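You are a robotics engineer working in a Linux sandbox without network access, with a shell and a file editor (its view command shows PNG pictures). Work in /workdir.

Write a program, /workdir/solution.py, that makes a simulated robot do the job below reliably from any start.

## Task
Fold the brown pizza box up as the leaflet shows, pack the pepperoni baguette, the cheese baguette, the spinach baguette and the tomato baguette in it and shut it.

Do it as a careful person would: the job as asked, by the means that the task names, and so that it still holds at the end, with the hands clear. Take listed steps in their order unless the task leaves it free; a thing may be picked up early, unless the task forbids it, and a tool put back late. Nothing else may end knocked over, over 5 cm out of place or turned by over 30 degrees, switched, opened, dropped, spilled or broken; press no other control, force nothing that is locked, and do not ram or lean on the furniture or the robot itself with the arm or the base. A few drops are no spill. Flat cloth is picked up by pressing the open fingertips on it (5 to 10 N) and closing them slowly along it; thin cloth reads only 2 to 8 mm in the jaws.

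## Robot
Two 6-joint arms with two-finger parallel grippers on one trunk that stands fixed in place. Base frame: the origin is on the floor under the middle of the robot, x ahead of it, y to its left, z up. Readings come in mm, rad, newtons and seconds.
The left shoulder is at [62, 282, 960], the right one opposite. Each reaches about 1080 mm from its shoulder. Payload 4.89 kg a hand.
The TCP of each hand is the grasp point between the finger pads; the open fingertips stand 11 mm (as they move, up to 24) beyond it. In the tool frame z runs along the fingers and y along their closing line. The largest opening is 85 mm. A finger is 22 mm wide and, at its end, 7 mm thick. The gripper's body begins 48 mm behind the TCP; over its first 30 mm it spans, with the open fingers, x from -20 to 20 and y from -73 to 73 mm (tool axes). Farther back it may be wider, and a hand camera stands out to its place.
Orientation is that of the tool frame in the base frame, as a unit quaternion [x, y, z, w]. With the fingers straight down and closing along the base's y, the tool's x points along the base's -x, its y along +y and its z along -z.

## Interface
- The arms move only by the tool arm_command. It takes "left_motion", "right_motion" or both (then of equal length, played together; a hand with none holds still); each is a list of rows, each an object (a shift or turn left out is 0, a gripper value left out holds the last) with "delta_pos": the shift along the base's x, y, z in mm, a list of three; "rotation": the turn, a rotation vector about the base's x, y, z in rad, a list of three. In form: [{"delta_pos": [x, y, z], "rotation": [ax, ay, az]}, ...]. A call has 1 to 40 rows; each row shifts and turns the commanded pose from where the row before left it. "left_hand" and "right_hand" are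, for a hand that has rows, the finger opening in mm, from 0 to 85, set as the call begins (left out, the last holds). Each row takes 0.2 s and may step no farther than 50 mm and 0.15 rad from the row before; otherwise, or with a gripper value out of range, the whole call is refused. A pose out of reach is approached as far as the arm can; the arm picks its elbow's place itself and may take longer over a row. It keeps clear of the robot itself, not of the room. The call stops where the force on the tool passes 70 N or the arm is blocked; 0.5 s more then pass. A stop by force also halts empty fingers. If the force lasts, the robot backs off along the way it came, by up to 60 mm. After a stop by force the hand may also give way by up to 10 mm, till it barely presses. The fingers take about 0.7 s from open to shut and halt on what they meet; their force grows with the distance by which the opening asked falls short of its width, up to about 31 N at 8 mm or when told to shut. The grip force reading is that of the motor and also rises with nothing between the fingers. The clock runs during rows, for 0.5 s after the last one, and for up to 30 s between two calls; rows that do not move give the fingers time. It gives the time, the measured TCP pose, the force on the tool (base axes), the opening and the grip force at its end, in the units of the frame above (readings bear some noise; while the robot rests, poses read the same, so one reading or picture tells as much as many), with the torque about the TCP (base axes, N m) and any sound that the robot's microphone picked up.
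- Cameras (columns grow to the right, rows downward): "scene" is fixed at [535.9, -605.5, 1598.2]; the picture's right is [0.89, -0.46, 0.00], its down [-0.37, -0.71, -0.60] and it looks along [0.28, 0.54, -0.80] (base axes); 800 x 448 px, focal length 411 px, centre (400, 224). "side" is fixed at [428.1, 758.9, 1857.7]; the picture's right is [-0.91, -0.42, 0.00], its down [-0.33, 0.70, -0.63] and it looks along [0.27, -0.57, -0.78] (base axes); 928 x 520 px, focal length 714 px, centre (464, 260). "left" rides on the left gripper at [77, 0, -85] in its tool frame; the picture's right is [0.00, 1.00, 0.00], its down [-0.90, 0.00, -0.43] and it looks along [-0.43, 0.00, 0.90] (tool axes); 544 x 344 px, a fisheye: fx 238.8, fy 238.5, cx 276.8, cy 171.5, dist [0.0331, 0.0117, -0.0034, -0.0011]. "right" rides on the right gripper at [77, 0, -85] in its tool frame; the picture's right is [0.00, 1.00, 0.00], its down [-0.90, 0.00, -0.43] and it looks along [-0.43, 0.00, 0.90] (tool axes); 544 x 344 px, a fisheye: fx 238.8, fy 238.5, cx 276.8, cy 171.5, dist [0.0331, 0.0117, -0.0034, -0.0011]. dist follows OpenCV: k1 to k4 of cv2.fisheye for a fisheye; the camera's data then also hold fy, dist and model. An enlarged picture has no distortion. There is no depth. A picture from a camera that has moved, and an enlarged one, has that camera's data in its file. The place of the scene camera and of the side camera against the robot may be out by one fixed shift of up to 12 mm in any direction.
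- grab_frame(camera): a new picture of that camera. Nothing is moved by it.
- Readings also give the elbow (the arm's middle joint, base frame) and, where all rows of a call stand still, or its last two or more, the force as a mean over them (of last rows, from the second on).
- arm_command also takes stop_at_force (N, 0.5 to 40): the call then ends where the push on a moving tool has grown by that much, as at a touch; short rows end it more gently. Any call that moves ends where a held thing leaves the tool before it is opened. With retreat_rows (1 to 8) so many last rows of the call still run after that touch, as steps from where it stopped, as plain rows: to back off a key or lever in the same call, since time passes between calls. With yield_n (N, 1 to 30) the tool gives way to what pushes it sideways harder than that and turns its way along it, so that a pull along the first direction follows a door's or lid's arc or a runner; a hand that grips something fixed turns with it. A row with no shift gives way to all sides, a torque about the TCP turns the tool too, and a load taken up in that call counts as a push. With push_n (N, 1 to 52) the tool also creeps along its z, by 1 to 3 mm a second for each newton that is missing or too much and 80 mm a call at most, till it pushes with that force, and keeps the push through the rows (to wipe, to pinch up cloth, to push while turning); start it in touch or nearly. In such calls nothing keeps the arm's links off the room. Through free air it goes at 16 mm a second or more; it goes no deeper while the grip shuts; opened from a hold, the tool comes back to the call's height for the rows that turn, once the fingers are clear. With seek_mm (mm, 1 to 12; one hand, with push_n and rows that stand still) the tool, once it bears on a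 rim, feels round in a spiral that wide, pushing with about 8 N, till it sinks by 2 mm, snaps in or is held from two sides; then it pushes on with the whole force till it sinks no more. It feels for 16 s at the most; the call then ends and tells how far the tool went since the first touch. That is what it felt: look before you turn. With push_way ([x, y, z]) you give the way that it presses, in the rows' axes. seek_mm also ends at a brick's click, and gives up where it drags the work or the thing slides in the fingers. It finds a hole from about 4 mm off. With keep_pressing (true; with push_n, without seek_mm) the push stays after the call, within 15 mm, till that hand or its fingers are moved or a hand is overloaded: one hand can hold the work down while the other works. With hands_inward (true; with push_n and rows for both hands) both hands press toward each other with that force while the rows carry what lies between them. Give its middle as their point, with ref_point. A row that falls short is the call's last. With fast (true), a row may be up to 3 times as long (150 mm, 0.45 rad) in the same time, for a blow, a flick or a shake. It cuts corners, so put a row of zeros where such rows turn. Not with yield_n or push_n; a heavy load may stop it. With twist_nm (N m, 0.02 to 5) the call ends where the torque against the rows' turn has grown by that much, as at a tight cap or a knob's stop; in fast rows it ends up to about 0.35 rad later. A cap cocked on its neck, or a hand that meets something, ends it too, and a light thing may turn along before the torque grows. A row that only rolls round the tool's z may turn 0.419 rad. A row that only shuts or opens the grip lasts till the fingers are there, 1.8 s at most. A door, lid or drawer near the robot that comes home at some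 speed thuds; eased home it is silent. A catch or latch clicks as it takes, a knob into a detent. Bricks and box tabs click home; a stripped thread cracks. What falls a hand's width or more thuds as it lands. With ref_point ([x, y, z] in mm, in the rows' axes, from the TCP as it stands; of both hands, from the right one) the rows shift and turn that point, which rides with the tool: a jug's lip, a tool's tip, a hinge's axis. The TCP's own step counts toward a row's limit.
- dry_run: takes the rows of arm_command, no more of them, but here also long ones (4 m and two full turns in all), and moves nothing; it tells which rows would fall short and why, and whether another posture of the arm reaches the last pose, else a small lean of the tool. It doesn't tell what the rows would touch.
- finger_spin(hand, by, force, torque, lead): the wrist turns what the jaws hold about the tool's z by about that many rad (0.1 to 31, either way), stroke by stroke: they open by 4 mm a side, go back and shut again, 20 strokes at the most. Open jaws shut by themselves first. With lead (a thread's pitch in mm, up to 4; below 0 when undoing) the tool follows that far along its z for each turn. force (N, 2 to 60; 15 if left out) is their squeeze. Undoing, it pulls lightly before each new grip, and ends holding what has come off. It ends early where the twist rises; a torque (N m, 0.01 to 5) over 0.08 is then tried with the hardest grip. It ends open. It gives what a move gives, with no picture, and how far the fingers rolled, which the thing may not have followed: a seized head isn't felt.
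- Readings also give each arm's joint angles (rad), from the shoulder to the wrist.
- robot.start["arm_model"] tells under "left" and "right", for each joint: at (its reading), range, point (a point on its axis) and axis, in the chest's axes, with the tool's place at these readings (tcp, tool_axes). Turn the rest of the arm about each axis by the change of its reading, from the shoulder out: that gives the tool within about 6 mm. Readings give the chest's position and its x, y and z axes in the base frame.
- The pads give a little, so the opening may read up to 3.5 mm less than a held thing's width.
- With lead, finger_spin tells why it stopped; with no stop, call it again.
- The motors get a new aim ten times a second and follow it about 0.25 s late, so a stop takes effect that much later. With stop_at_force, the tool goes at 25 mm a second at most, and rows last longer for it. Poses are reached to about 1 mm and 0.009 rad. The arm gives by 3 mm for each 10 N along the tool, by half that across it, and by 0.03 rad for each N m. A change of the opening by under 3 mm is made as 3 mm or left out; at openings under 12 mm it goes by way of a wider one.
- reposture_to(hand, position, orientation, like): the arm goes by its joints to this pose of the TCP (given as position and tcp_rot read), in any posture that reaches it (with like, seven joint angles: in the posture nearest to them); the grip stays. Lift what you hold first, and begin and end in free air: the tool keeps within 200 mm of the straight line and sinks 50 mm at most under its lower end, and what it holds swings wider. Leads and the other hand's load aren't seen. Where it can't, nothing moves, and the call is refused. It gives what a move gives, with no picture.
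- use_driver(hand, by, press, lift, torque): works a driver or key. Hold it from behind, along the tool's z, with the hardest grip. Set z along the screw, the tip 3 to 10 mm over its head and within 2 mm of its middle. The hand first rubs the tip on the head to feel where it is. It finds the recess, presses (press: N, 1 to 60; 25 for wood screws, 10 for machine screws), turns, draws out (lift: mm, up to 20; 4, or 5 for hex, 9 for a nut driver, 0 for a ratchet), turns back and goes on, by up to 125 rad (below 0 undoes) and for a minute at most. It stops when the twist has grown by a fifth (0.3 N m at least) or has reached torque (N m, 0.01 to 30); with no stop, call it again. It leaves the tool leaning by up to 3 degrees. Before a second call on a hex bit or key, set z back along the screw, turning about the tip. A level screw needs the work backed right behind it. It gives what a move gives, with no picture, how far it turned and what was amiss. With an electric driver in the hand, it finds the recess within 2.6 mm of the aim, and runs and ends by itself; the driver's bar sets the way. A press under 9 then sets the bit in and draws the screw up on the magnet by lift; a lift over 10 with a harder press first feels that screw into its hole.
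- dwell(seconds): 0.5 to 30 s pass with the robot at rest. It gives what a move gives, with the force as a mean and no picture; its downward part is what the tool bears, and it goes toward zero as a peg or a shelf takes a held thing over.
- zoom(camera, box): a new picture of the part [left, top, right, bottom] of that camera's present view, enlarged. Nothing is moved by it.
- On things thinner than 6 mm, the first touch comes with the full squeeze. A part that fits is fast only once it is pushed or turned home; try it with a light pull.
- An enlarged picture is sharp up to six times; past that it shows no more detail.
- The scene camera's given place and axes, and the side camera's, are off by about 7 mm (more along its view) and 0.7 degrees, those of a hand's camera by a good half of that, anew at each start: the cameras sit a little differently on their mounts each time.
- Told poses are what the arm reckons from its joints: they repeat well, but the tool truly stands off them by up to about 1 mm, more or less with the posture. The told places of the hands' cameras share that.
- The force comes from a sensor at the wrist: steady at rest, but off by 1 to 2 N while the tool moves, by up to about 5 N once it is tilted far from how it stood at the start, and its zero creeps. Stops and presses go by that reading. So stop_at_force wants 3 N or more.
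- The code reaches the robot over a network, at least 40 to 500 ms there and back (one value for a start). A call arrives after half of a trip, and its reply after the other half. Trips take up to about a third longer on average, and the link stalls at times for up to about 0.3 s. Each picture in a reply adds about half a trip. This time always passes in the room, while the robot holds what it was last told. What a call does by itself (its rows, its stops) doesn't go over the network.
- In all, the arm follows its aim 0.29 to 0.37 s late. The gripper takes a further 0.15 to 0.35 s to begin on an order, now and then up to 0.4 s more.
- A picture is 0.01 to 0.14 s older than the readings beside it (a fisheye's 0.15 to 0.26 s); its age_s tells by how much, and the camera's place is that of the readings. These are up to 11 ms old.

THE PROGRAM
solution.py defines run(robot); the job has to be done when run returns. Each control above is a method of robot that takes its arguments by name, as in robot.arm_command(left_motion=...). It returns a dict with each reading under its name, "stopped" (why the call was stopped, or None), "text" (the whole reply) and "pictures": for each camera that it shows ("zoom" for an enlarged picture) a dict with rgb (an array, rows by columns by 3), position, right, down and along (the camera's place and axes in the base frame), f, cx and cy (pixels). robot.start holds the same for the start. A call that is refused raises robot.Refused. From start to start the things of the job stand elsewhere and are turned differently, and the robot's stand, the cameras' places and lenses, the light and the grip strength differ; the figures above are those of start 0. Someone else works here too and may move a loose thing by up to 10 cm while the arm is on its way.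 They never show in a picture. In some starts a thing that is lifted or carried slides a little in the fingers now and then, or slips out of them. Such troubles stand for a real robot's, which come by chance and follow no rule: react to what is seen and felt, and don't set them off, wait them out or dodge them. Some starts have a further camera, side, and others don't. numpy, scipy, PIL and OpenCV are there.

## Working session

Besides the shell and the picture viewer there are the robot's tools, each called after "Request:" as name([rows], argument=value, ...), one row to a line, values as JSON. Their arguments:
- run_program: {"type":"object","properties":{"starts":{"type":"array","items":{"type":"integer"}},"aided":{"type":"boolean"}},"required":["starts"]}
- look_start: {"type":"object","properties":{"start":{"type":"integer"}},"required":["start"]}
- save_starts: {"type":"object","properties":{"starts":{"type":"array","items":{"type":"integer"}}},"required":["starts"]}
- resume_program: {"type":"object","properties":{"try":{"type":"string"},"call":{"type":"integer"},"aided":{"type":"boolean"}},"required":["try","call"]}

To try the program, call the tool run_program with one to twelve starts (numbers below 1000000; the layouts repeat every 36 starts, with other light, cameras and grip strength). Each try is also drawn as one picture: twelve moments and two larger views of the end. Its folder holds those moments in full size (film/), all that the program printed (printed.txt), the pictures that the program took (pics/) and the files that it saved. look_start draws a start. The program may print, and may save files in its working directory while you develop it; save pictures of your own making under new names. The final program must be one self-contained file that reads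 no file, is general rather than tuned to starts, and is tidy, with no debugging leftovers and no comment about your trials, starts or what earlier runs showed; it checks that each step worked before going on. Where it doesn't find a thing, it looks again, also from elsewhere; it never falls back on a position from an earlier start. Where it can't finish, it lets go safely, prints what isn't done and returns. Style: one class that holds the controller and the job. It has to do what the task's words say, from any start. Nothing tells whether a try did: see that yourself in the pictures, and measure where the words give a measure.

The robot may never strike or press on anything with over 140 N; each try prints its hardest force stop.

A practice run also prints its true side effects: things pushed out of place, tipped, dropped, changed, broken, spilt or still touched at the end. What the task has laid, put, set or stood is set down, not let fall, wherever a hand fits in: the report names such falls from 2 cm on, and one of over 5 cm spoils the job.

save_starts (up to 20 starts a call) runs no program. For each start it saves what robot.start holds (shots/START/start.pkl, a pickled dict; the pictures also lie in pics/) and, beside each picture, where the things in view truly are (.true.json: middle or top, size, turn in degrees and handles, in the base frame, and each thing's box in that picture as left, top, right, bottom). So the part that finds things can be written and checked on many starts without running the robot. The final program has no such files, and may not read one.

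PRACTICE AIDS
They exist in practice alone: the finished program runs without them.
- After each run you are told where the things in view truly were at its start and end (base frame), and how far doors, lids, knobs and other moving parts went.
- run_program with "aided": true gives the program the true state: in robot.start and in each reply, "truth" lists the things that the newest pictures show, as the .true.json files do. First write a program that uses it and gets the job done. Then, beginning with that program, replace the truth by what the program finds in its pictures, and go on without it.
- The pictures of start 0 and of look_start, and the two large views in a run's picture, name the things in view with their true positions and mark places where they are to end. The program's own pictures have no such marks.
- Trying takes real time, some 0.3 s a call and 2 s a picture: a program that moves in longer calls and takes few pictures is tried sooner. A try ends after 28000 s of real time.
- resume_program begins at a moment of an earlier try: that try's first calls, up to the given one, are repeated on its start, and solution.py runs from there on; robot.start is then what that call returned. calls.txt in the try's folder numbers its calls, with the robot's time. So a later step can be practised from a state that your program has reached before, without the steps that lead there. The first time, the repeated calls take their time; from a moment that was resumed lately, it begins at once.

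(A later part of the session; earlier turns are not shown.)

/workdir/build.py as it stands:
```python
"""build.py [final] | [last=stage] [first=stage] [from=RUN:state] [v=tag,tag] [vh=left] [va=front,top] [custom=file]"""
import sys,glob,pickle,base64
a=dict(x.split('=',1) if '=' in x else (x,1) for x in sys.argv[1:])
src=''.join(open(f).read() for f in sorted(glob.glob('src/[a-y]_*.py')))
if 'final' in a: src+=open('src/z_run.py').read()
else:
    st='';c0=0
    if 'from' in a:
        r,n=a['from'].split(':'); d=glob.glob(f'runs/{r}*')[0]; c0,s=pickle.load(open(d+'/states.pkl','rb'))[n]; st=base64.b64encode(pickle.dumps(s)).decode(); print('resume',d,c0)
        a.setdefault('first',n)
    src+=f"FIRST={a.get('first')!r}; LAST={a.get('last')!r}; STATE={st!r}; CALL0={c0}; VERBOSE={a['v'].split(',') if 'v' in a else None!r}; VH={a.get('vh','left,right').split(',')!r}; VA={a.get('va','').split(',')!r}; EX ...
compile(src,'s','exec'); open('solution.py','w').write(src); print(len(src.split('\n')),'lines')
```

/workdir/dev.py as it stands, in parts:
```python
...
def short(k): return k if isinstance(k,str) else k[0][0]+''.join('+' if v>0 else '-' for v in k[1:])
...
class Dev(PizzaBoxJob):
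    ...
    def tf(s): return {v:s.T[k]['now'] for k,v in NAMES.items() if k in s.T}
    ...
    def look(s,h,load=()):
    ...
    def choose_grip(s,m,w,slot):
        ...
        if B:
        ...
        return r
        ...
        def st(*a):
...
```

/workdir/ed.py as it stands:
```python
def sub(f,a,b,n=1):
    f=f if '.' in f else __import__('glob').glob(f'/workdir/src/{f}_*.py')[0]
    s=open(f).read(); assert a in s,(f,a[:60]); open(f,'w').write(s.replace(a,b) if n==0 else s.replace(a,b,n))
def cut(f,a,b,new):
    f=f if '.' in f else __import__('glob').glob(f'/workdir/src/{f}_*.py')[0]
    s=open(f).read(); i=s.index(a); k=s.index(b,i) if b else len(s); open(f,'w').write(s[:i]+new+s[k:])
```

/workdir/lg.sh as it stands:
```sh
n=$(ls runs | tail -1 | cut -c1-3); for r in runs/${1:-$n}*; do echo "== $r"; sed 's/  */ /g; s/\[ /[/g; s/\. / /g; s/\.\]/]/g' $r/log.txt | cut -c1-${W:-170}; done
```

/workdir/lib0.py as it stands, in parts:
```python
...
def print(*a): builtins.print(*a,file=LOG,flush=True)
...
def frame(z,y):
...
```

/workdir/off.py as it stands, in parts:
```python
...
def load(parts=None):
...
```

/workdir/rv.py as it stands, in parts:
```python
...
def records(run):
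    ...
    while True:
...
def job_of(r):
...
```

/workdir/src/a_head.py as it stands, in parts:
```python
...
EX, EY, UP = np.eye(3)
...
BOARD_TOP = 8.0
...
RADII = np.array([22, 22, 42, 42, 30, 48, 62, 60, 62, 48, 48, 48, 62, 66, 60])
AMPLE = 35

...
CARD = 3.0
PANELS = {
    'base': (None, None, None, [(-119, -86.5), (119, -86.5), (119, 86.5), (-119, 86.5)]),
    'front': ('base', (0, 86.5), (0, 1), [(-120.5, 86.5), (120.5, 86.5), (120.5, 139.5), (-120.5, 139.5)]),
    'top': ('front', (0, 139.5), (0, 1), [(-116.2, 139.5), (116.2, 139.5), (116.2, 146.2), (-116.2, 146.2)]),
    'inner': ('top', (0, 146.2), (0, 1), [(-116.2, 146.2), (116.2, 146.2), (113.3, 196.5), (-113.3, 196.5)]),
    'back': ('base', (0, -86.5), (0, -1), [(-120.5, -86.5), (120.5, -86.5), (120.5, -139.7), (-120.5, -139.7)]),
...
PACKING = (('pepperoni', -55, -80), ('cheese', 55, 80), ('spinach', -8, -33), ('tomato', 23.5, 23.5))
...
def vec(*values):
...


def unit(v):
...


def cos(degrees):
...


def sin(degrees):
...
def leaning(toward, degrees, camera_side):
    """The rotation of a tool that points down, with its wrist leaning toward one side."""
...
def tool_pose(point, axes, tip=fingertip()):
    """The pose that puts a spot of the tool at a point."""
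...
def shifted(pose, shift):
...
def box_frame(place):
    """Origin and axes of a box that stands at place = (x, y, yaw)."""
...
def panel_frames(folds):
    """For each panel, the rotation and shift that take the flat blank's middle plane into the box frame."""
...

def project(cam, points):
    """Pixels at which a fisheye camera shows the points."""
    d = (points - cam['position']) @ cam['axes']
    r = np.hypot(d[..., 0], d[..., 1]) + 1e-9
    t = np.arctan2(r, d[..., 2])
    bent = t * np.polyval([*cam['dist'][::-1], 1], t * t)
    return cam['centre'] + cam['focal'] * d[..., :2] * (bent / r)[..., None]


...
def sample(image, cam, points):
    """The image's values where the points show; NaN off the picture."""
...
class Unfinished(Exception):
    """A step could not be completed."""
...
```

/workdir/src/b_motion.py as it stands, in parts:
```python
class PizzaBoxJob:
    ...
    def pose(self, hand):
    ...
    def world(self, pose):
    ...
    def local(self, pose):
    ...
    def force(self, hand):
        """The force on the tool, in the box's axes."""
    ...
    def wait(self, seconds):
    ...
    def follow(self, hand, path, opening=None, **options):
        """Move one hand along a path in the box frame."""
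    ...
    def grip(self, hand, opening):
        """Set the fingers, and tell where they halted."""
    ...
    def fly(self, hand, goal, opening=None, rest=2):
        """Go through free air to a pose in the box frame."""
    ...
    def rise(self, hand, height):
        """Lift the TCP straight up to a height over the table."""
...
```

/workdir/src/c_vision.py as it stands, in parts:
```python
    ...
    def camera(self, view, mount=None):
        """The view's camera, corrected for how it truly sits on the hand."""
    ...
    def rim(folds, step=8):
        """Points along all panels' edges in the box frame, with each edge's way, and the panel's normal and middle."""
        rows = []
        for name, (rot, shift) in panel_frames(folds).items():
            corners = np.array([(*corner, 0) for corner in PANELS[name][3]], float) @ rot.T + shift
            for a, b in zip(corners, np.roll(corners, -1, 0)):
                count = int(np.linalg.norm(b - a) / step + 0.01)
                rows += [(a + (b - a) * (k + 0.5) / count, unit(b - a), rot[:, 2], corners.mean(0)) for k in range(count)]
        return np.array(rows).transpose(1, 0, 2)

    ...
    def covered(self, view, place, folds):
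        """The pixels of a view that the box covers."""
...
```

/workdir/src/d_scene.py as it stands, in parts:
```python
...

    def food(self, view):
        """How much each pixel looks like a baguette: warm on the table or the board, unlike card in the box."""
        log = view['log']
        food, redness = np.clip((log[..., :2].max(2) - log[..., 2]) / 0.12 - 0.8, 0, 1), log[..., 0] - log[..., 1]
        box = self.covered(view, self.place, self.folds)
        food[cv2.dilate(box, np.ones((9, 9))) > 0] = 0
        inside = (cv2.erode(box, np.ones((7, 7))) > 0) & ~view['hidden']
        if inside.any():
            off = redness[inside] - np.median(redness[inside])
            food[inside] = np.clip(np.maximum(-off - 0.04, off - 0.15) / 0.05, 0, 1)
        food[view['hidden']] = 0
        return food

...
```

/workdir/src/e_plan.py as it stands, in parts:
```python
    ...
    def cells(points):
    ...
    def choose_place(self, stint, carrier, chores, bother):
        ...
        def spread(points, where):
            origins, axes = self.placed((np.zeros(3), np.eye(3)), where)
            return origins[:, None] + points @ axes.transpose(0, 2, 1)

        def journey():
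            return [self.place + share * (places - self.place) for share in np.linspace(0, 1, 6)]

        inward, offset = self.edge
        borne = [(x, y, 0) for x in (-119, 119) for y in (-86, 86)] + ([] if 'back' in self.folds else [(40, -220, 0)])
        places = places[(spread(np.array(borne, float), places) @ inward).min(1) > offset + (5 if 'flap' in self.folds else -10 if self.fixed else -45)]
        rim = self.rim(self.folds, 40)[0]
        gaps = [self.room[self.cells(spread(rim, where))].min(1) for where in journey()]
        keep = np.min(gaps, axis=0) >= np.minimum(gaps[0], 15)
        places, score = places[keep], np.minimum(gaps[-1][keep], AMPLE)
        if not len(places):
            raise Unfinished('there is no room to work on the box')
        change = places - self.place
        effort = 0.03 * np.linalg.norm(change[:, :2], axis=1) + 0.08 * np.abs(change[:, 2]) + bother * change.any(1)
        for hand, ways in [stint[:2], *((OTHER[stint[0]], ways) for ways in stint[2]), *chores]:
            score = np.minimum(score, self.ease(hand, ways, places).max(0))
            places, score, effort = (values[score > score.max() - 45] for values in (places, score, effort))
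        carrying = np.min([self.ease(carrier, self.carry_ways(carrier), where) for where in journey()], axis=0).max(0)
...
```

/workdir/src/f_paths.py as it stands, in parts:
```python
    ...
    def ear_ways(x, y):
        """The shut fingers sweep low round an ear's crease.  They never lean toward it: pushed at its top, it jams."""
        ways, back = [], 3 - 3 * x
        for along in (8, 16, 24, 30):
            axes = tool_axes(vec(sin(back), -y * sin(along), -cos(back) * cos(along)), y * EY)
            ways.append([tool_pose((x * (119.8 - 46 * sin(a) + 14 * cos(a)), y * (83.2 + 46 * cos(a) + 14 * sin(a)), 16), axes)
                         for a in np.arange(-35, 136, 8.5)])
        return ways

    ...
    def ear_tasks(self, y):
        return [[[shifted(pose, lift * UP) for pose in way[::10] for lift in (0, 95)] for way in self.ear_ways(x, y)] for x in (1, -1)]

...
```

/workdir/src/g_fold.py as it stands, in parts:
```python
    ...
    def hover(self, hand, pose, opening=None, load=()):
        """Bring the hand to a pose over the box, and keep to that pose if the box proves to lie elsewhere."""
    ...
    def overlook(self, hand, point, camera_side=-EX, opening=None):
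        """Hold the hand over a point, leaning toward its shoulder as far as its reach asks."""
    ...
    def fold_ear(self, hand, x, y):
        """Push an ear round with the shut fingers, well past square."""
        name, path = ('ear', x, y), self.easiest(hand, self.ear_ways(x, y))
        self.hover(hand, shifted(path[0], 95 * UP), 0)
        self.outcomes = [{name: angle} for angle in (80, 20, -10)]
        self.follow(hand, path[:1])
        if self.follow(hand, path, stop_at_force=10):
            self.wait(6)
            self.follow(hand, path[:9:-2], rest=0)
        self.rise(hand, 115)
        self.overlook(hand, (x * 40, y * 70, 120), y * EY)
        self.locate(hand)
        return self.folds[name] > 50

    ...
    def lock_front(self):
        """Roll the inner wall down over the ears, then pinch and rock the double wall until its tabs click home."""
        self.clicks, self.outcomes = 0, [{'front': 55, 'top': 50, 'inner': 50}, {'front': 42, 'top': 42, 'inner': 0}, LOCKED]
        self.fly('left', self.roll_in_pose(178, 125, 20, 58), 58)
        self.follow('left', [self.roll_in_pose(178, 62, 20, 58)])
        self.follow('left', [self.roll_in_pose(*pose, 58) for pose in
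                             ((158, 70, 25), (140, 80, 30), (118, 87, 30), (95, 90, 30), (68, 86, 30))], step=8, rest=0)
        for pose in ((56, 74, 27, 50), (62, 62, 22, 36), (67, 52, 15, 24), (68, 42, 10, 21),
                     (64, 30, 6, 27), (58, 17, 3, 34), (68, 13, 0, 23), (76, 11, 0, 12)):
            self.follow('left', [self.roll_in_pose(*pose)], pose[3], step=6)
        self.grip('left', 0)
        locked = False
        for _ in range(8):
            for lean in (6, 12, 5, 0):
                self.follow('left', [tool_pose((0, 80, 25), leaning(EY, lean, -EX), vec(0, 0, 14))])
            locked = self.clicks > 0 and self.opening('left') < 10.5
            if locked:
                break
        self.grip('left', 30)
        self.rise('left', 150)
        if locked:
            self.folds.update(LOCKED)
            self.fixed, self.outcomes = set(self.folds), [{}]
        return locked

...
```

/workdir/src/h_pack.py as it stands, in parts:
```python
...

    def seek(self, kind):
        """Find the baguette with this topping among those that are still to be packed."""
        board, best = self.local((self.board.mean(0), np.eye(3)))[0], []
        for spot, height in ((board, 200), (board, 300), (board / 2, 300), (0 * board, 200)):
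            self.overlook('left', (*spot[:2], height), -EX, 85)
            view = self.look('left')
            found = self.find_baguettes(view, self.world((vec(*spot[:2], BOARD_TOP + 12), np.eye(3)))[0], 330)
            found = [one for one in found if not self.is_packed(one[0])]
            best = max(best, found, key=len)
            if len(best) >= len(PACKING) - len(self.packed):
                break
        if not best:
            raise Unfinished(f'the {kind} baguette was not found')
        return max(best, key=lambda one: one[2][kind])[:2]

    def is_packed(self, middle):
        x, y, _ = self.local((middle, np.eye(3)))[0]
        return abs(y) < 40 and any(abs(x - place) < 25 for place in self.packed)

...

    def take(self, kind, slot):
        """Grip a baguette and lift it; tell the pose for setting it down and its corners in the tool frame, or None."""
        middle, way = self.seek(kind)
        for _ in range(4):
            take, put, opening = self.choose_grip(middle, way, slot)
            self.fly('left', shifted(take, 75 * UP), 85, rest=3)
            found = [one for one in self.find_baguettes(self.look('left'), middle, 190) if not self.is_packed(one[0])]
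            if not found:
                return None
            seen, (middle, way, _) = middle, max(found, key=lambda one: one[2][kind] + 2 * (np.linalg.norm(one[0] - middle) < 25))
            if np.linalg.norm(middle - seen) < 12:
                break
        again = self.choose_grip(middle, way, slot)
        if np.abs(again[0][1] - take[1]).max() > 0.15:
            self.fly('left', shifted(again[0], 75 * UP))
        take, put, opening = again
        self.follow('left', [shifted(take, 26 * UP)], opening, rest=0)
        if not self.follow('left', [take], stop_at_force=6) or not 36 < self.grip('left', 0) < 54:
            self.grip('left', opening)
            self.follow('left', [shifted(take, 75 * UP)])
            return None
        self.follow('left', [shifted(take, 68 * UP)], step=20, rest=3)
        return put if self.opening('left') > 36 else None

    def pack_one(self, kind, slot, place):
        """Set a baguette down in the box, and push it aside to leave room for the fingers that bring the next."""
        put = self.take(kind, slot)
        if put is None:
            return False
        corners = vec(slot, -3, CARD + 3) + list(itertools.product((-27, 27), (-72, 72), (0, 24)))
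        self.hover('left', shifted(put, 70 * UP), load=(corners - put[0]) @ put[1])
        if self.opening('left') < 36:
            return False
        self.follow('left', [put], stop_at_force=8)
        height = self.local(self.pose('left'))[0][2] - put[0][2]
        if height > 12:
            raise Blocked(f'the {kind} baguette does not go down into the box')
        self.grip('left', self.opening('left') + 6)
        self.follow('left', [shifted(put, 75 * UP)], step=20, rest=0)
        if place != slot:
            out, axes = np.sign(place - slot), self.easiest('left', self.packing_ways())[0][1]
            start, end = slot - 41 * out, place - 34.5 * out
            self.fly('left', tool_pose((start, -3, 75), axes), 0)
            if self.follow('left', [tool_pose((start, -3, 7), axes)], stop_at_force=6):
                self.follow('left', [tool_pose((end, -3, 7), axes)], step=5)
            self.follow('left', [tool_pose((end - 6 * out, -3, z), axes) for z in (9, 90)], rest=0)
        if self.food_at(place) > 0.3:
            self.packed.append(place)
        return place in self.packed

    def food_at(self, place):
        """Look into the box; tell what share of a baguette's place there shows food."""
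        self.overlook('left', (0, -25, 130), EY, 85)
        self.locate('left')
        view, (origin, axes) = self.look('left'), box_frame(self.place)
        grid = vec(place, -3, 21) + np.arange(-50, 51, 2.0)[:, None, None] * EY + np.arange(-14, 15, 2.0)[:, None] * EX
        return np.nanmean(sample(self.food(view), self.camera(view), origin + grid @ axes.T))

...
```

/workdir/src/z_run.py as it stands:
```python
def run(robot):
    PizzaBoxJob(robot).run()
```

View /workdir/v/a.png

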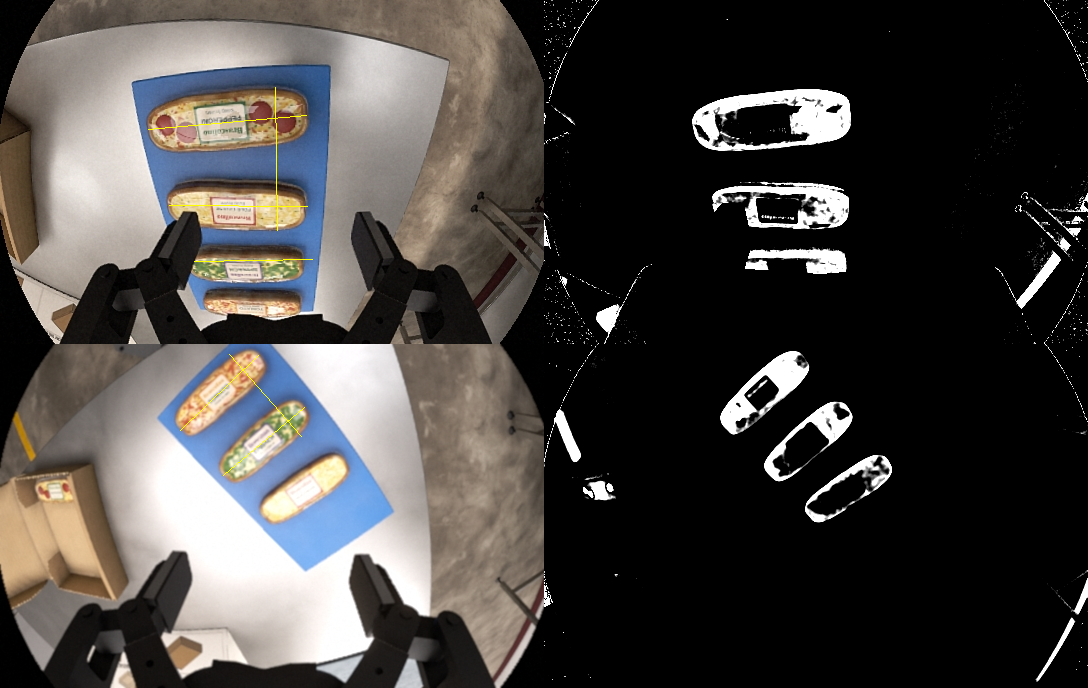

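```bash
cd /workdir
cat > p1.py <<'E'
from ed import *
sub('a',"AMPLE = 35","AMPLE = 25")
cut('e',"        places = places[(spread(np.array(borne","        places, score = places[keep]","""        overhang = (-5 if 'flap' in self.folds else 10 if self.fixed else 40) + 8 * (places == self.place).all(1)
        places = places[(spread(np.array(borne, float), places) @ inward).min(1) > offset - overhang]
        rim = np.maximum(np.vstack([self.rim(self.folds, 40)[0], *panel_corners(self.folds)]), (-np.inf, -np.inf, BOARD_TOP))
        gaps = [self.room[self.cells(spread(rim, where))].min(1) for where in journey()]
        keep = np.min(gaps, axis=0) >= np.minimum(gaps[0], AMPLE)
""")
sub('a','''def project(cam, points):''','''def panel_corners(folds):
    """For each panel, its corners in the box frame."""
    return [np.array([(*corner, 0) for corner in PANELS[name][3]], float) @ rot.T + shift for name, (rot, shift) in panel_frames(folds).items()]


def project(cam, points):''')
sub('c',"""        for name, (rot, shift) in panel_frames(folds).items():
            corners = np.array([(*corner, 0) for corner in PANELS[name][3]], float) @ rot.T + shift
            for a, b""","""        for corners, (rot, _) in zip(panel_corners(folds), panel_frames(folds).values()):
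            for a, b""")
sub('c',"""        for name, (rot, shift) in panel_frames(folds).items():
            corners = np.array([(*corner, 0) for corner in PANELS[name][3]], float) @ rot.T + shift
            outline""","""        for corners in panel_corners(folds):
            outline""")
sub('f',"""            ways.append([tool_pose((x * (119.8 - 46 * sin(a) + 14 * cos(a)), y * (83.2 + 46 * cos(a) + 14 * sin(a)), 16), axes)
                         for a in np.arange(-35, 136, 8.5)])
""","""            sweep = [tool_pose((x * (119.8 - 46 * sin(a) + 14 * cos(a)), y * (83.2 + 46 * cos(a) + 14 * sin(a)), 16), axes)
                     for a in np.arange(-35, 136, 8.5)]
            ways.append([shifted(sweep[0], 85 * UP), *sweep, *sweep[-2:9:-2], shifted(sweep[11], 85 * UP)])
""")
sub('f',"return [[[shifted(pose, lift * UP) for pose in way[::10] for lift in (0, 95)] for way in self.ear_ways(x, y)] for x in (1, -1)]",
 "return [[[way[k] for k in (0, 1, 11, 21, -1)] for way in self.ear_ways(x, y)] for x in (1, -1)]")
cut('g',"        self.hover(hand, shifted(path[0], 95","        self.overlook(hand, (x * 40","""        self.hover(hand, path[0], 0)
        self.outcomes = [{name: angle} for angle in (80, 20, -10)]
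        self.follow(hand, path[1:2])
        if self.follow(hand, path[1:22], stop_at_force=10):
            self.wait(6)
            self.follow(hand, path[22:], rest=0)
        self.rise(hand, 115)
""")
cut('d',"    def food(self, view):",None,'''    def food(self, view, grid):
        """How much each point of a level grid looks like a baguette: warm, on the board but not blue, or in the box but unlike card."""
        log, cam = view['log'], self.camera(view)
        food, redness = np.clip((log[..., :2].max(2) - log[..., 2]) / 0.12 - 0.8, 0, 1), log[..., 0] - log[..., 1]
        box = self.covered(view, self.place, self.folds)
        food[cv2.dilate(box, np.ones((9, 9))) > 0] = 0
        inside = (cv2.erode(box, np.ones((7, 7))) > 0) & ~view['hidden']
        if inside.any():
            off = redness[inside] - np.median(redness[inside])
            food[inside] = np.clip(np.maximum(-off - 0.04, off - 0.15) / 0.05, 0, 1)
        food[view['hidden']] = 0
        food = np.nan_to_num(sample(food, cam, grid))
        for outline in cv2.findContours(cv2.morphologyEx(np.uint8(food > 0.3), cv2.MORPH_CLOSE, np.ones((3, 3))), cv2.RETR_LIST,
                                        cv2.CHAIN_APPROX_SIMPLE)[0]:
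            if 0 < cv2.contourArea(outline, True) < 1500:
                cv2.fillPoly(food, [outline], 1)
        return food

    def find_baguettes(self, view, around, span):
        """The level baguettes about a point, at its height: the middle, the way along, and a score for each topping."""
        ticks, steps = np.arange(-span, span + 1, 2.0), np.arange(-80, 81, 2.0)
        grid = around + ticks[:, None, None] * EX + ticks[:, None] * EY
        food = self.food(view, grid) * (grid @ self.edge[0] > self.edge[1] - 40)

        def outside(points, way):
            return np.hypot(np.maximum(np.abs(points @ way) - 46, 0), np.maximum(np.abs(points @ np.cross(UP, way)) - 4, 0)) - 19

        ways, kernels, found = [vec(cos(angle), sin(angle), 0) for angle in range(0, 180, 3)], [], []
        for way in ways:
            distance = outside(steps[:, None, None] * EX + steps[:, None] * EY, way)
            body, ring = np.clip(-distance / 2, 0, 1), np.clip(np.minimum(distance, 10 - distance) / 2, 0, 1)
            kernels.append(body / body.sum() - ring / ring.sum())
        for _ in PACKING:
            scores = np.array([cv2.filter2D(food, -1, kernel, borderType=cv2.BORDER_CONSTANT) for kernel in kernels])
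            if scores.max() < 0.45:
                break
            angle, *cell = np.unravel_index(scores.argmax(), scores.shape)
            middle, way = grid[tuple(cell)], ways[angle]
            food[outside(grid - middle, way) < 3] = 0
            top = sample(view['log'], self.camera(view), middle + 6 * UP + np.arange(-56, 57, 2.0)[:, None, None] * way
                         + np.arange(-12, 13, 2.0)[:, None] * np.cross(UP, way))
            redness = np.nan_to_num(top[..., 0] - top[..., 1])
            red, green = cv2.blur(redness, (5, 5)).max(), -np.percentile(redness, 15)
            found.append((middle, way, {'pepperoni': 2 * red, 'tomato': red, 'cheese': 0, 'spinach': 4 * green}))
        return found
''')
E
python p1.py; cat > t18.py <<'E'
from rv import *
for run in sys.argv[1:]:
    R=records(run); st=pickle.load(open(glob.glob(f'runs/{run}*')[0]+'/states.pkl','rb'))['end'][1]
    for i,r in R.items():
        if r['tag']!='pack_one' or r['o']<80 or r['pose'][0][2]<800: continue
        j,v=job_of(r); j.edge=st['edge']; j.board=st['board']; t=time.time()
        B={k[:3]:t for k,t in r['T'].items() if k.endswith('baguette')}; o=[]
        for m,w,s in j.find_baguettes(v,j.board.mean(0)+12*UP,330):
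            k=min(B,key=lambda k:np.linalg.norm(B[k]['centre'][:2]-m[:2])); e=m-B[k]['centre']
            o.append(f"{k}{'*' if B[k]['centre'][2]<755 else ''} {e@w:.0f},{e@np.cross(UP,w):.0f},{(np.degrees(np.arctan2(w[1],w[0]))-B[k]['yaw']+90)%180-90:.0f} r{s['tomato']*100:.0f} g{s['spinach']*25:.0f}")
        if o: print(run[-2:],i,int(r['pose'][0][2]-740),' | '.join(o))
E
python t18.py 067 069_start0 069_start12 069_start18 | awk '!s[$1 $3 $4 $5]++' | cut -c1-130
```

```text
67 3 222 spi -1,1,-1 r-1 g21 | tom -1,-0,-2 r44 g2 | che -1,2,0 r8 g2 | pep -3,3,1 r63 g5
67 4 113 pep 1,-1,-2 r73 g7 | che 2,-1,-3 r14 g3
67 5 113 pep -1,-2,-2 r62 g6 | tom 2,-1,-2 r45 g0 | spi 0,-2,-1 r4 g27
67 7 154 che -305,42,3 r17 g-12
67 9 223 spi -1,1,-1 r-1 g21 | tom -1,-0,-2 r43 g2 | che -1,2,0 r7 g3 | spi -303,47,11 r18 g-12
67 10 109 che 1,-1,0 r9 g4 | tom 2,-1,1 r44 g2
67 12 154 che* -139,-256,30 r17 g-13 | che* 0,7,-3 r17 g3
67 13 154 che* -135,-256,30 r18 g-12 | che* 2,7,-3 r15 g3
67 15 109 spi 0,-2,-1 r-1 g28 | tom 1,-1,-2 r51 g5 | pep* -90,28,75 r4 g5
67 17 154 spi* 3,-2,-2 r18 g27 | che* 5,7,0 r12 g3 | che* -139,-255,30 r17 g-12
67 19 222 tom -1,-0,-2 r44 g2 | che* -181,-197,42 r18 g-11
67 20 109 tom 2,-1,-2 r45 g0 | spi* -6,0,-5 r5 g17 | tom 356,325,76 r71 g-14
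67 22 155 spi* 3,-3,-2 r18 g28 | che* -136,-251,31 r17 g-12 | che* 1,9,-2 r20 g2 | tom* 3,4,2 r47 g2
t0 59 224 spi -1,-0,0 r-2 g23 | tom 1,-0,-1 r41 g2 | che -1,-1,1 r7 g3 | pep -0,0,2 r65 g6
t0 60 110 pep -0,0,2 r67 g5 | spi 0,-1,3 r1 g30 | che -1,-1,1 r15 g1 | tom 1,-6,8 r56 g-1
t0 65 110 spi -1,-0,0 r2 g34 | che -1,-1,1 r15 g1 | tom 1,-0,2 r51 g1
t0 69 223 spi -1,-0,0 r-2 g23 | tom 1,-0,-1 r41 g2
t0 70 111 spi -1,-0,0 r-0 g27 | tom -2,-1,-1 r47 g4
t0 74 224 tom 1,-0,-1 r41 g2
t0 75 109 tom 1,-0,-1 r41 g1 | tom 276,379,53 r67 g-10
12 59 224 tom -2,1,1 r43 g2 | pep -2,4,-2 r57 g8 | spi -1,2,-1 r-1 g19
12 60 110 pep 1,-1,1 r74 g6 | spi 1,1,2 r3 g28 | tom 1,-7,1 r44 g-1 | che 0,-1,0 r14 g2
12 65 108 tom 1,-2,1 r40 g3 | che 0,-1,-3 r12 g2 | spi -2,-2,-1 r5 g22 | che 204,278,78 r67 g-15
12 69 224 spi -1,2,-1 r-2 g19
12 71 325 spi 1,1,-1 r-3 g19
12 72 109 spi 2,-2,-1 r8 g27 | che -4,-2,0 r12 g5
12 84 324 che 1,1,0 r7 g7
18 57 224 pep -2,-1,-1 r71 g6 | che 0,1,1 r11 g3 | tom -1,3,2 r37 g3 | spi -1,0,0 r1 g19
18 58 109 pep -2,-1,-1 r62 g6 | che 0,1,1 r13 g4 | spi 8,9,0 r15 g23
18 60 108 pep -2,-1,-1 r65 g6 | che 0,1,1 r14 g3 | spi 4,10,-3 r19 g23
18 61 225 pep -0,-1,-1 r72 g6 | tom -1,1,2 r39 g2 | che 0,1,1 r13 g3 | spi -1,0,0 r2 g20
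```

```bash
cd /workdir && cat > p1.py <<'E'
from ed import *
sub('d',"""        food[view['hidden']] = 0
        food = np.nan_to_num(sample(food, cam, grid))
""","""        food, blueness = (sample(np.where(view['hidden'], np.nan, image), cam, grid) for image in (food, log[..., 2] - log[..., 0]))
        blue = (blueness > 0.7) & (np.linalg.norm(grid - self.board.mean(0), axis=2) < 190)
        blue = cv2.morphologyEx(np.uint8(blue), cv2.MORPH_OPEN, np.ones((3, 3)))
        if blue.any():
            board = cv2.erode(cv2.fillConvexPoly(blue, cv2.convexHull(cv2.findNonZero(blue)), 1), np.ones((7, 7)))
            food = np.fmax(food, board * np.clip((0.35 - blueness) / 0.3, 0, 1))
        food = np.nan_to_num(food)
""")
sub('d',"        for _ in PACKING:\n","        for _ in range(7):\n")
sub('d',"            found.append((middle","            if green > -0.06:\n                found.append((middle")
cut('h',"    def seek(","    def is_packed(",'''    def seek(self, kind):
        """Find the baguette with this topping among those that are still to be packed."""
        kinds = [name for name, _, _ in PACKING[len(self.packed):]]
        board, found = self.local((self.board.mean(0), np.eye(3)))[0], []
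        for spot, height in ((board, 200), (board, 300), (board / 2, 300), (0 * board, 200)):
            self.overlook('left', (*spot[:2], height), -EX, 85)
            for one in self.find_baguettes(self.look('left'), self.world((vec(*spot[:2], BOARD_TOP + 12), np.eye(3)))[0], 330):
                if not self.is_packed(one[0]) and all(np.linalg.norm(one[0] - other[0]) > 30 for other in found):
                    found.append(one)
            if len(found) >= len(kinds):
                chosen = max(itertools.permutations(found[:len(kinds)]), key=lambda order: sum(one[2][name] for one, name in zip(order, kinds)))
                return chosen[kinds.index(kind)][:2]
        if not found:
            raise Unfinished(f'the {kind} baguette was not found')
        return found[0][:2]

''')
cut('h',"    def take(","        if place != slot:",'''    def take(self, kind, slot):
        """Grip a baguette and lift it; tell the pose for setting it down, or None."""
        for _ in range(3):
            middle, way = self.seek(kind)
            first = self.choose_grip(middle, way, slot)[0]
            self.fly('left', shifted(first, 75 * UP), 85, rest=3)
            near = [one for one in self.find_baguettes(self.look('left'), middle, 100) if np.linalg.norm(one[0] - middle) < 20]
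            if near:
                break
        else:
            return None
        take, put, opening = self.choose_grip(*near[0][:2], slot)
        if np.abs(first[1] - take[1]).max() > 0.15:
            self.fly('left', shifted(take, 75 * UP))
        self.follow('left', [shifted(take, 26 * UP)], opening, rest=0)
        if not self.follow('left', [take], stop_at_force=6) or not 36 < self.grip('left', 0) < 54:
            self.grip('left', opening)
            self.follow('left', [shifted(take, 75 * UP)])
            return None
        self.follow('left', [shifted(take, 68 * UP)], step=20, rest=3)
        return put if self.opening('left') > 36 else None

    def set_down(self, put):
        """Lower a baguette into the box, shifting it away from whatever it meets on the way; tell where the hand ends."""
        for _ in range(5):
            self.follow('left', [put], stop_at_force=5)
            position, axes = self.local(self.pose('left'))
            if position[2] < put[0][2] + 9:
                break
            torques = []
            for lift in (-3, 5):
                self.follow('left', [(position + lift * UP, axes)], rest=3)
                torques.append(vec(*self.reply['left_ft_torque']) @ box_frame(self.place)[1])
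            away = np.cross(torques[0] - torques[1], UP)
            put = shifted(put, unit(away + 1e-9) * (4, 11, 0))
            self.follow('left', [(vec(*put[0][:2], position[2] + 5), axes)])
        return position, axes

    def pack_one(self, kind, slot, place):
        """Set a baguette down in the box, and push it aside to leave room for the fingers that bring the next."""
        put = self.take(kind, slot)
        if put is None:
            return False
        corners = vec(slot, -3, CARD + 3) + list(itertools.product((-27, 27), (-72, 72), (0, 24)))
        self.hover('left', shifted(put, 70 * UP), load=(corners - put[0]) @ put[1])
        if self.opening('left') < 36:
            return False
        put = self.set_down(put)
        self.grip('left', self.opening('left') + 6)
        self.follow('left', [shifted(put, 75 * UP)], step=20, rest=0)
''')
sub('h',"np.nanmean(sample(self.food(view), self.camera(view), origin + grid @ axes.T))","self.food(view, origin + grid @ axes.T).mean()")
E
python p1.py; python t18.py 067 069_start12 069_start18 | awk '!s[$1 $3 $4 $5]++' | cut -c1-130
```

```text
67 3 222 tom -1,-0,-2 r44 g2 | spi -1,1,-1 r-1 g21 | che -1,2,0 r8 g2 | pep -2,5,1 r66 g5
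67 4 113 pep 1,-1,-2 r73 g7 | che 2,-1,-3 r14 g3
67 5 113 pep -1,-2,-2 r62 g6 | spi -4,-2,2 r13 g27 | tom 2,-9,-2 r41 g-0 | che 0,-3,-3 r12 g5
67 9 223 tom -1,-0,-2 r43 g2 | spi -1,1,-1 r-1 g21 | che -1,2,0 r7 g3
67 10 109 che 1,-1,0 r9 g4 | tom 2,-3,-2 r41 g2 | spi 0,-2,-1 r-0 g27
67 12 154 che* 0,7,-3 r17 g3
67 13 154 che* 2,7,-3 r15 g3
67 15 109 spi 0,-2,-1 r-1 g28 | tom -0,-3,-2 r45 g5 | pep* -90,28,75 r4 g5
67 17 154 spi* 3,-2,-2 r18 g27 | che* 5,7,0 r12 g3
67 20 109 tom 2,-1,-2 r45 g0 | spi* -6,0,-5 r5 g17
67 22 155 spi* 3,-3,-2 r18 g28 | che* 1,9,-2 r20 g2 | tom* 3,4,2 r47 g2
12 59 224 tom -1,0,1 r42 g2 | che -1,1,0 r3 g6 | spi -1,2,-1 r-1 g19 | pep -2,4,-2 r57 g8
12 60 110 pep 1,-1,1 r74 g6 | che 0,-1,0 r14 g2 | spi 1,1,2 r3 g28 | tom 1,-9,1 r52 g-2
12 65 108 tom 1,-2,1 r40 g3 | che 1,1,-3 r14 g2 | spi -2,-2,-1 r5 g22
12 69 224 che -1,1,0 r3 g7 | spi -1,2,-1 r-2 g19
12 70 324 spi -1,2,-1 r-3 g17 | che 1,1,0 r-3 g9
12 71 325 che 1,1,0 r5 g8 | spi 1,1,-1 r-3 g19
12 72 109 spi 0,-1,-1 r0 g27 | che -4,-2,0 r12 g5
12 77 324 che 1,1,0 r2 g7
12 79 223 che -1,1,0 r3 g7
12 80 324 che -1,1,0 r3 g7
18 57 224 pep -2,-1,-1 r71 g6 | che 0,1,1 r11 g3 | tom -1,3,-1 r38 g2 | spi -1,0,0 r1 g19
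18 58 109 pep -2,-1,-1 r62 g6 | che 0,3,-2 r15 g3 | spi 2,14,-6 r23 g21
18 60 108 pep -2,-1,-1 r65 g6 | che 0,3,-2 r19 g3 | spi 4,14,-6 r22 g20
18 61 225 pep -0,-1,-1 r72 g6 | che 0,1,-2 r11 g3 | tom -1,3,-1 r39 g2 | spi -1,0,0 r2 g20
```

```bash
cd /workdir && cat > c1.py <<'E'
j.tag='x'
_n=j.note
def note(r):
    _n(r)
    if j.robot.n>8: log('        ',' '.join(f'{short(k)}={v:.1f}' for k,v in j.tf().items() if short(k) in ('front','top','inner')))
j.lock_front()
E
python build.py from=069_start12:lock_front v=x vh=left va=inner,top,front custom=c1.py
```

```text
resume runs/069_start12 150
1491 lines
```

Request:
resume_program(try="069_start12", call=150, aided=true)

```text
start 12: the program ran to its end; ended at 509 s after 48 calls; force stops 0; side effects: snack box is still touched; picture: runs/070_start12/film.png
truly, at the start (base frame, mm): brown pizza box middle [770.0, -15.0, 741.0], turned 171.0 degrees; pepperoni baguette middle [857.0, 343.0, 757.0], turned 110.0 degrees; brown pizza box inside top [769.0, -16.0, 743.0], turned 171.0 degrees; cheese baguette middle [781.0, 318.0, 757.0], turned 105.0 degrees; spinach baguette middle [705.0, 294.0, 757.0], turned 109.0 degrees; tomato baguette middle [628.0, 269.0, 757.0], turned 107.0 degrees; brown pizza box lid middle [733.0, -233.0, 741.0], turned to 0.0 degrees (shut 90.0, open 0.0); brown pizza box back wall middle [751.0, -126.0, 741.0], turned to -0.0 degrees (shut 90.0, open 0.0); brown pizza box right lid wing middle [599.0, -214.0, 741.0], turned to 0.0 degrees (shut 90.0, open 0.0); brown pizza box right back ear middle [607.0, -102.0, 741.0], turned to 0.0 degrees (shut 90.0, open 0.0); brown pizza box lid flap middle [716.0, -335.0, 741.0], turned to 0.0 degrees (shut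 90.0, open 0.0); brown pizza box left lid wing middle [866.0, -259.0, 741.0], turned to 0.0 degrees (shut 90.0, open 0.0); brown pizza box right side middle [626.0, 9.0, 741.0], turned to 0.0 degrees (shut 90.0, open 0.0); brown pizza box left back ear middle [894.0, -150.0, 741.0], turned to 0.0 degrees (shut 90.0, open 0.0); baguette board middle [743.0, 306.0, 744.0], turned 108.0 degrees; brown pizza box left side middle [913.0, -39.0, 741.0], turned to 0.0 degrees (shut 90.0, open 0.0)
truly, at the end (base frame, mm): brown pizza box middle [697.0, -89.0, 741.0], turned 172.0 degrees; pepperoni baguette middle [857.0, 343.0, 757.0], turned 110.0 degrees; brown pizza box inside top [697.0, -90.0, 743.0], turned 172.0 degrees; cheese baguette middle [781.0, 318.0, 757.0], turned 105.0 degrees; spinach baguette middle [705.0, 294.0, 757.0], turned 109.0 degrees; tomato baguette middle [628.0, 269.0, 757.0], turned 107.0 degrees; brown pizza box back wall middle [682.0, -201.0, 741.0], turned to 0.0 degrees (shut 90.0, open 0.0); brown pizza box right back ear middle [595.0, -164.0, 769.0], turned to 80.4 degrees (shut 90.0, open 0.0); brown pizza box left back ear middle [775.0, -189.0, 769.0], turned to 78.3 degrees (shut 90.0, open 0.0); brown pizza box wall top middle [708.0, -6.0, 795.0], turned to 77.0 degrees (shut 90.0, open 0.0); brown pizza box inner wall middle [708.0, -10.0, 770.0], turned to 102.1 degrees (shut 90.0, open 0.0); brown pizza box front wall middle [709.0, -3.0, 768.0], turned to 89.6 degrees (shut 90.0, open 0.0); brown pizza box right side middle [578.0, -72.0, 768.0], turned to 88.7 degrees (shut 90.0, open 0.0); brown pizza box left side middle [815.0, -105.0, 768.0], turned to 88.6 degrees (shut 90.0, open 0.0); brown pizza box left front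 ear middle [798.0, -18.0, 769.0], turned to 89.6 degrees (shut 90.0, open 0.0); brown pizza box right front ear middle [619.0, 6.0, 769.0], turned to 89.6 degrees (shut 90.0, open 0.0)
truly, parts that move: brown pizza box lid turns from 90 (shut) to 0 (open) degrees: 0 at the start, 0 to 0.1 on the way, -0 at the end; brown pizza box back wall turns from 90 (shut) to 0 (open) degrees: -0 at the start, -0.3 to -0 on the way, 0 at the end; brown pizza box right lid wing turns from 90 (shut) to 0 (open) degrees: 0 at the start, 0 to 0 on the way, 0 at the end; brown pizza box right back ear turns from 90 (shut) to 0 (open) degrees: 0 at the start, -26.9 to 136.9 on the way, 80.4 at the end; brown pizza box lid flap turns from 90 (shut) to 0 (open) degrees: 0 at the start, 0 to 0 on the way, 0 at the end; brown pizza box left lid wing turns from 90 (shut) to 0 (open) degrees: 0 at the start, 0 to 0 on the way, 0 at the end; brown pizza box right side turns from 90 (shut) to 0 (open) degrees: 0 at the start, 0 to 145.9 on the way, 88.7 at the end; brown pizza box left back ear turns from 90 (shut) to 0 (open) degrees: 0 at the start, -22.3 to 133.7 on the way, 78.3 at the end
```

```bash
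cd /workdir && W=200 sh lg.sh | sed -n '8,28p;44,52p'
```

```text
  7 l [0.7 78.5 51.5] F[-0.6 1.2 9.4] o25.5 front=91 top=85 inner=8 [29.1 51.8]
  8 l [0.8 76.6 44.6] F[-1.1 1.2 3.4] o24.5 front=90 top=98 inner=15 [33.5 32.9]
  9 l [0.7 77 44.5] F[-1.1 -3.6 9.8] o24.1 front=90 top=98 inner=16 [33.8 32.4]
  10 l [1.5 76.7 33.7] F[-0.2 -1.4 10.2] o28.3 front=90 top=99 inner=37 [44.4 17.3]
  11 l [1 74.4 18.6] F[-1.3 -1.8 6.1] o35.3 front=90 top=98 inner=47 [51.1 11.9]
  12 l [1.1 77.1 14.8] F[0.5 -6 2.6] o24.8 front=90 top=98 inner=60 [60.9 7 ]
  13 l [0.9 78.3 14.7] F[1.3 -8.7 4.9] o23.1 front=89 top=95 inner=66 [63.2 6.9]
  14 l [0.9 78.6 14.7] F[0.9 -8.1 5.1] o22.8 front=89 top=94 inner=67 [63.5 7 ]
  15 l [0.8 79.7 15.3] F[1 1.2 2.2] o19.9 front=89 top=86 inner=79 [66.6 6.9]
  16 l [1.2 80.3 16.2] F[2.5 4.5 3.9] o18.9 front=89 top=82 inner=84 [68 6.9]
  17 l [0.9 80.4 15.7] F[2.5 4.1 3.1] o18.9 front=89 top=82 inner=84 [68.1 6.9]
  18 l [0.7 80.5 16.5] F[0.7 3.4 3 ] o18.9 front=89 top=82 inner=84 [68.3 6.9]
  19 l [0.8 80.9 17 ] F[1.8 6.7 2.8] o17.5 front=89 top=80 inner=88 [69.4 6.9]
  20 l [1 81.8 17.6] F[-0.5 7.3 7 ] o15.0 front=89 top=73 inner=98 [73 6.8]
  21 l [0.9 82 16.6] F[-1.2 7.5 6.5] o14.7 front=89 top=74 inner=98 [73.1 6.8]
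  22 l [1 82 16.2] F[1.2 6.2 3.1] o14.7 front=89 top=73 inner=99 [73.3 6.8]
  23 l [0.9 83.1 16.7] F[-1.1 10.2 3.3] o11.9 front=90 top=70 inner=106 [77 6.7]
  24 l [0.9 81.6 17.4] F[-1 7.2 6.9] o15.0 front=89 top=70 inner=102 [73.2 7.2]
  25 l [1.2 82 16.8] F[-1 10.1 5.2] o14.0 front=89 top=72 inner=101 [74.3 6.8]
  26 l [1.1 81.9 16.3] F[1.4 7.2 2.8] o13.6 front=90 top=71 inner=102 [74.5 6.8]
  27 l [1.1 82.7 16.5] F[-1 10 4.4] o11.9 front=90 top=70 inner=107 [77.5 6.7]
  43 l [1.1 82.2 16.5] F[-1 8.5 2.1] o11.9 front=90 top=69 inner=108 [77.5 6.7]
  44 l [0.9 80.6 17.5] F[-0.7 6.8 4.6] o15.0 front=89 top=69 inner=103 [73.2 7.3]
  45 l [1.3 81.6 16.7] F[2.7 8.2 3.3] o13.6 front=89 top=71 inner=103 [75 6.7]
  46 l [1.1 81.8 16 ] F[2.4 6.4 1.4] o13.3 front=90 top=71 inner=103 [75.1 6.7]
  47 l [1.3 82.9 17.6] F[-0.2 0.6 0.2] o30.4 front=90 top=76 inner=103 [79.2 5.8]
  48 l [0.7 78.9 128.1] F[-0.3 0.7 -0.3] o30.4 front=90 top=77 inner=102 [79.1 5.8]
end 198 s-=89 s+=89 e-+=90 e++=90 e--=80 e+-=78 front=90 top=77 inner=102 
```

```bash
cd /workdir && cat > c1.py <<'E'
j.tag='x'; j.place=j.tp+(-1.6,0.5,-0.4) if j.tp is not None else j.place
self=j
def lean(l,y=80,z=25): self.follow('left', [tool_pose((0, y, z), leaning(EY, l, -EX), vec(0, 0, 14))])
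self.clicks=0
for c in range(7):
    for l in ((6,12,5,0) if self.opening('left')>14 else (7,2,-2)): 
        lean(l,81.5)
        if self.clicks: break
    if self.clicks: break
E
python build.py from=069_start12:lock_front v=x vh=left va=inner,top,front custom=c1.py
```

```text
resume runs/069_start12 150
1491 lines
```

Request:
resume_program(try="070_start12", call=164, aided=true)

```text
start 12: the program ran to its end; ended at 471 s after 14 calls; force stops 0; side effects: snack box is still touched; snack box front is still touched; snack box inner is still touched; picture: runs/071_start12/film.png
truly, at the start (base frame, mm): brown pizza box middle [770.0, -15.0, 741.0], turned 171.0 degrees; pepperoni baguette middle [857.0, 343.0, 757.0], turned 110.0 degrees; brown pizza box inside top [769.0, -16.0, 743.0], turned 171.0 degrees; cheese baguette middle [781.0, 318.0, 757.0], turned 105.0 degrees; spinach baguette middle [705.0, 294.0, 757.0], turned 109.0 degrees; tomato baguette middle [628.0, 269.0, 757.0], turned 107.0 degrees; brown pizza box lid middle [733.0, -233.0, 741.0], turned to 0.0 degrees (shut 90.0, open 0.0); brown pizza box back wall middle [751.0, -126.0, 741.0], turned to -0.0 degrees (shut 90.0, open 0.0); brown pizza box right lid wing middle [599.0, -214.0, 741.0], turned to 0.0 degrees (shut 90.0, open 0.0); brown pizza box right back ear middle [607.0, -102.0, 741.0], turned to 0.0 degrees (shut 90.0, open 0.0); brown pizza box lid flap middle [716.0, -335.0, 741.0], turned to 0.0 degrees (shut 90.0, open 0.0); brown pizza box left lid wing middle [866.0, -259.0, 741.0], turned to 0.0 degrees (shut 90.0, open 0.0); brown pizza box right side middle [626.0, 9.0, 741.0], turned to 0.0 degrees (shut 90.0, open 0.0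); brown pizza box left back ear middle [894.0, -150.0, 741.0], turned to 0.0 degrees (shut 90.0, open 0.0); baguette board middle [743.0, 306.0, 744.0], turned 108.0 degrees; brown pizza box left side middle [913.0, -39.0, 741.0], turned to 0.0 degrees (shut 90.0, open 0.0)
truly, at the end (base frame, mm): brown pizza box middle [696.0, -86.0, 741.0], turned 172.0 degrees; pepperoni baguette middle [857.0, 343.0, 757.0], turned 110.0 degrees; brown pizza box inside top [696.0, -88.0, 743.0], turned 172.0 degrees; cheese baguette middle [781.0, 318.0, 757.0], turned 105.0 degrees; spinach baguette middle [705.0, 294.0, 757.0], turned 109.0 degrees; tomato baguette middle [628.0, 269.0, 757.0], turned 107.0 degrees; brown pizza box inner wall middle [707.0, -7.0, 770.0], turned to 101.0 degrees (shut 90.0, open 0.0); brown pizza box front wall middle [708.0, -1.0, 768.0], turned to 90.5 degrees (shut 90.0, open 0.0); brown pizza box wall top middle [707.0, -4.0, 795.0], turned to 79.4 degrees (shut 90.0, open 0.0); brown pizza box back wall middle [681.0, -198.0, 742.0], turned to 0.0 degrees (shut 90.0, open 0.0); brown pizza box left front ear middle [796.0, -16.0, 768.0], turned to 90.0 degrees (shut 90.0, open 0.0); brown pizza box right front ear middle [619.0, 8.0, 768.0], turned to 90.0 degrees (shut 90.0, open 0.0); brown pizza box right back ear middle [595.0, -161.0, 768.0], turned to 80.4 degrees (shut 90.0, open 0.0); brown pizza box left back ear middle [774.0, -187.0, 768.0], turned to 78.3 degrees (shut 90.0, open 0.0); brown pizza box left side middle [814.0, -102.0, 768.0], turned to 89.9 degrees (shut 90.0, open 0.0); brown pizza box right side middle [578.0, -70.0, 768.0], turned to 90.2 degrees (shut 90.0, open 0.0)
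truly, parts that move: brown pizza box lid turns from 90 (shut) to 0 (open) degrees: 0 at the start, 0 to 0 on the way, -0 at the end; brown pizza box back wall turns from 90 (shut) to 0 (open) degrees: -0 at the start, -0 to -0 on the way, 0 at the end; brown pizza box right lid wing turns from 90 (shut) to 0 (open) degrees: 0 at the start, 0 to 0 on the way, 0 at the end; brown pizza box right back ear turns from 90 (shut) to 0 (open) degrees: 0 at the start, 0 to 80.4 on the way, 80.4 at the end; brown pizza box lid flap turns from 90 (shut) to 0 (open) degrees: 0 at the start, 0 to 0 on the way, 0 at the end; brown pizza box left lid wing turns from 90 (shut) to 0 (open) degrees: 0 at the start, 0 to 0 on the way, 0 at the end; brown pizza box right side turns from 90 (shut) to 0 (open) degrees: 0 at the start, 0 to 90.5 on the way, 90.2 at the end; brown pizza box left back ear turns from 90 (shut) to 0 (open) degrees: 0 at the start, 0 to 78.3 on the way, 78.3 at the end
```

```bash
cd /workdir && W=200 sh lg.sh | cut -d']' -f2- | head -32
```

```text
== runs/071_start12
 F[6.2 -13.5 3.6] o19.2 front=89 top=83 inner=84 [68.1 6.9]
 F[5 -9.2 2.5] o17.1 front=89 top=77 inner=93 [71.1 6.8]
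 F[5 -7.5 6.1] o16.8 front=89 top=76 inner=94 [71.3 6.8]
 F[4.3 -9.2 5.6] o16.4 front=89 top=76 inner=95 [71.7 6.8]
 F[3.6 -4.6 6.5] o11.9 front=90 top=70 inner=106 [77 6.7]
 F[4 -7.6 5.3] o15.7 front=89 top=71 inner=103 [75.1 6.8]
 F[1.1 -4.7 7.6] o13.3 front=90 top=71 inner=104 [75.5 6.7]
 F[2.4 -4.4 5.1] o13.3 front=90 top=70 inner=104 [75.8 6.7]
 F[3.7 -6.4 6.9] o12.2 front=90 top=70 inner=107 [77.5 6.6]
 F[3.3 -3 4.5] o11.2 front=90 top=70 inner=108 [78.2 6.6]
 F[2.8 -0.7 6.6] o10.1 front=90 top=71 inner=109 [80.2 6.3]
 F[4.9 -6.4 4.1] o11.9 front=90 top=72 inner=107 [79.2 6.3]
 F[3.3 -2.7 1.2] o9.4 front=90 top=78 inner=103 [80.2 5.7]
 14 heard: click, click
 F[3.6 -0.6 1.1] o10.1 front=90 top=79 inner=101 [80.2 5.4]
end 164 s-=90 s+=90 e-+=90 e++=90 e--=80 e+-=78 front=90 top=79 inner=101 
```

```bash
cd /workdir && cat > p1.py <<'E'
from ed import *
cut('g',"        locked = False\n","        self.grip('left', 30)","""        y = 81
        for _ in range(9):
            for lean in (6, 12, 5, 0) if self.opening('left') > 14.5 else (7, 2, -2):
                self.follow('left', [tool_pose((0, y, 25), leaning(EY, lean, -EX), vec(0, 0, 14))])
                y = np.clip(y + np.clip((self.force('left')[1] + 4) / 8, -1, 1), 76, 88)
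            locked = self.clicks > 0 and self.opening('left') < 11
            if locked:
                break
""")
E
python p1.py; cat > an.sh <<'E'
# anomalies only
n=$(ls runs | tail -1 | cut -c1-3); for r in runs/${1:-$n}*; do echo "== $r lock:$(awk '/heard: click/{c=$1} / lock_front ok/{print c-$1-12}' $r/log.txt | tr '\n' ' ') plans:$(grep -c -- '->' $r/log.txt)"; sed 's/  */ /g; s/\[ /[/g; s/\. / /g; s/\.\]/]/g' $r/log.txt | grep -v ' ok \| done t=\|heard: click, click\|plan .* m=\(1[5-9]\|[2-9][0-9]\) ' | cut -c1-${W:-190}; done
E
python build.py
```

```text
1492 lines
```

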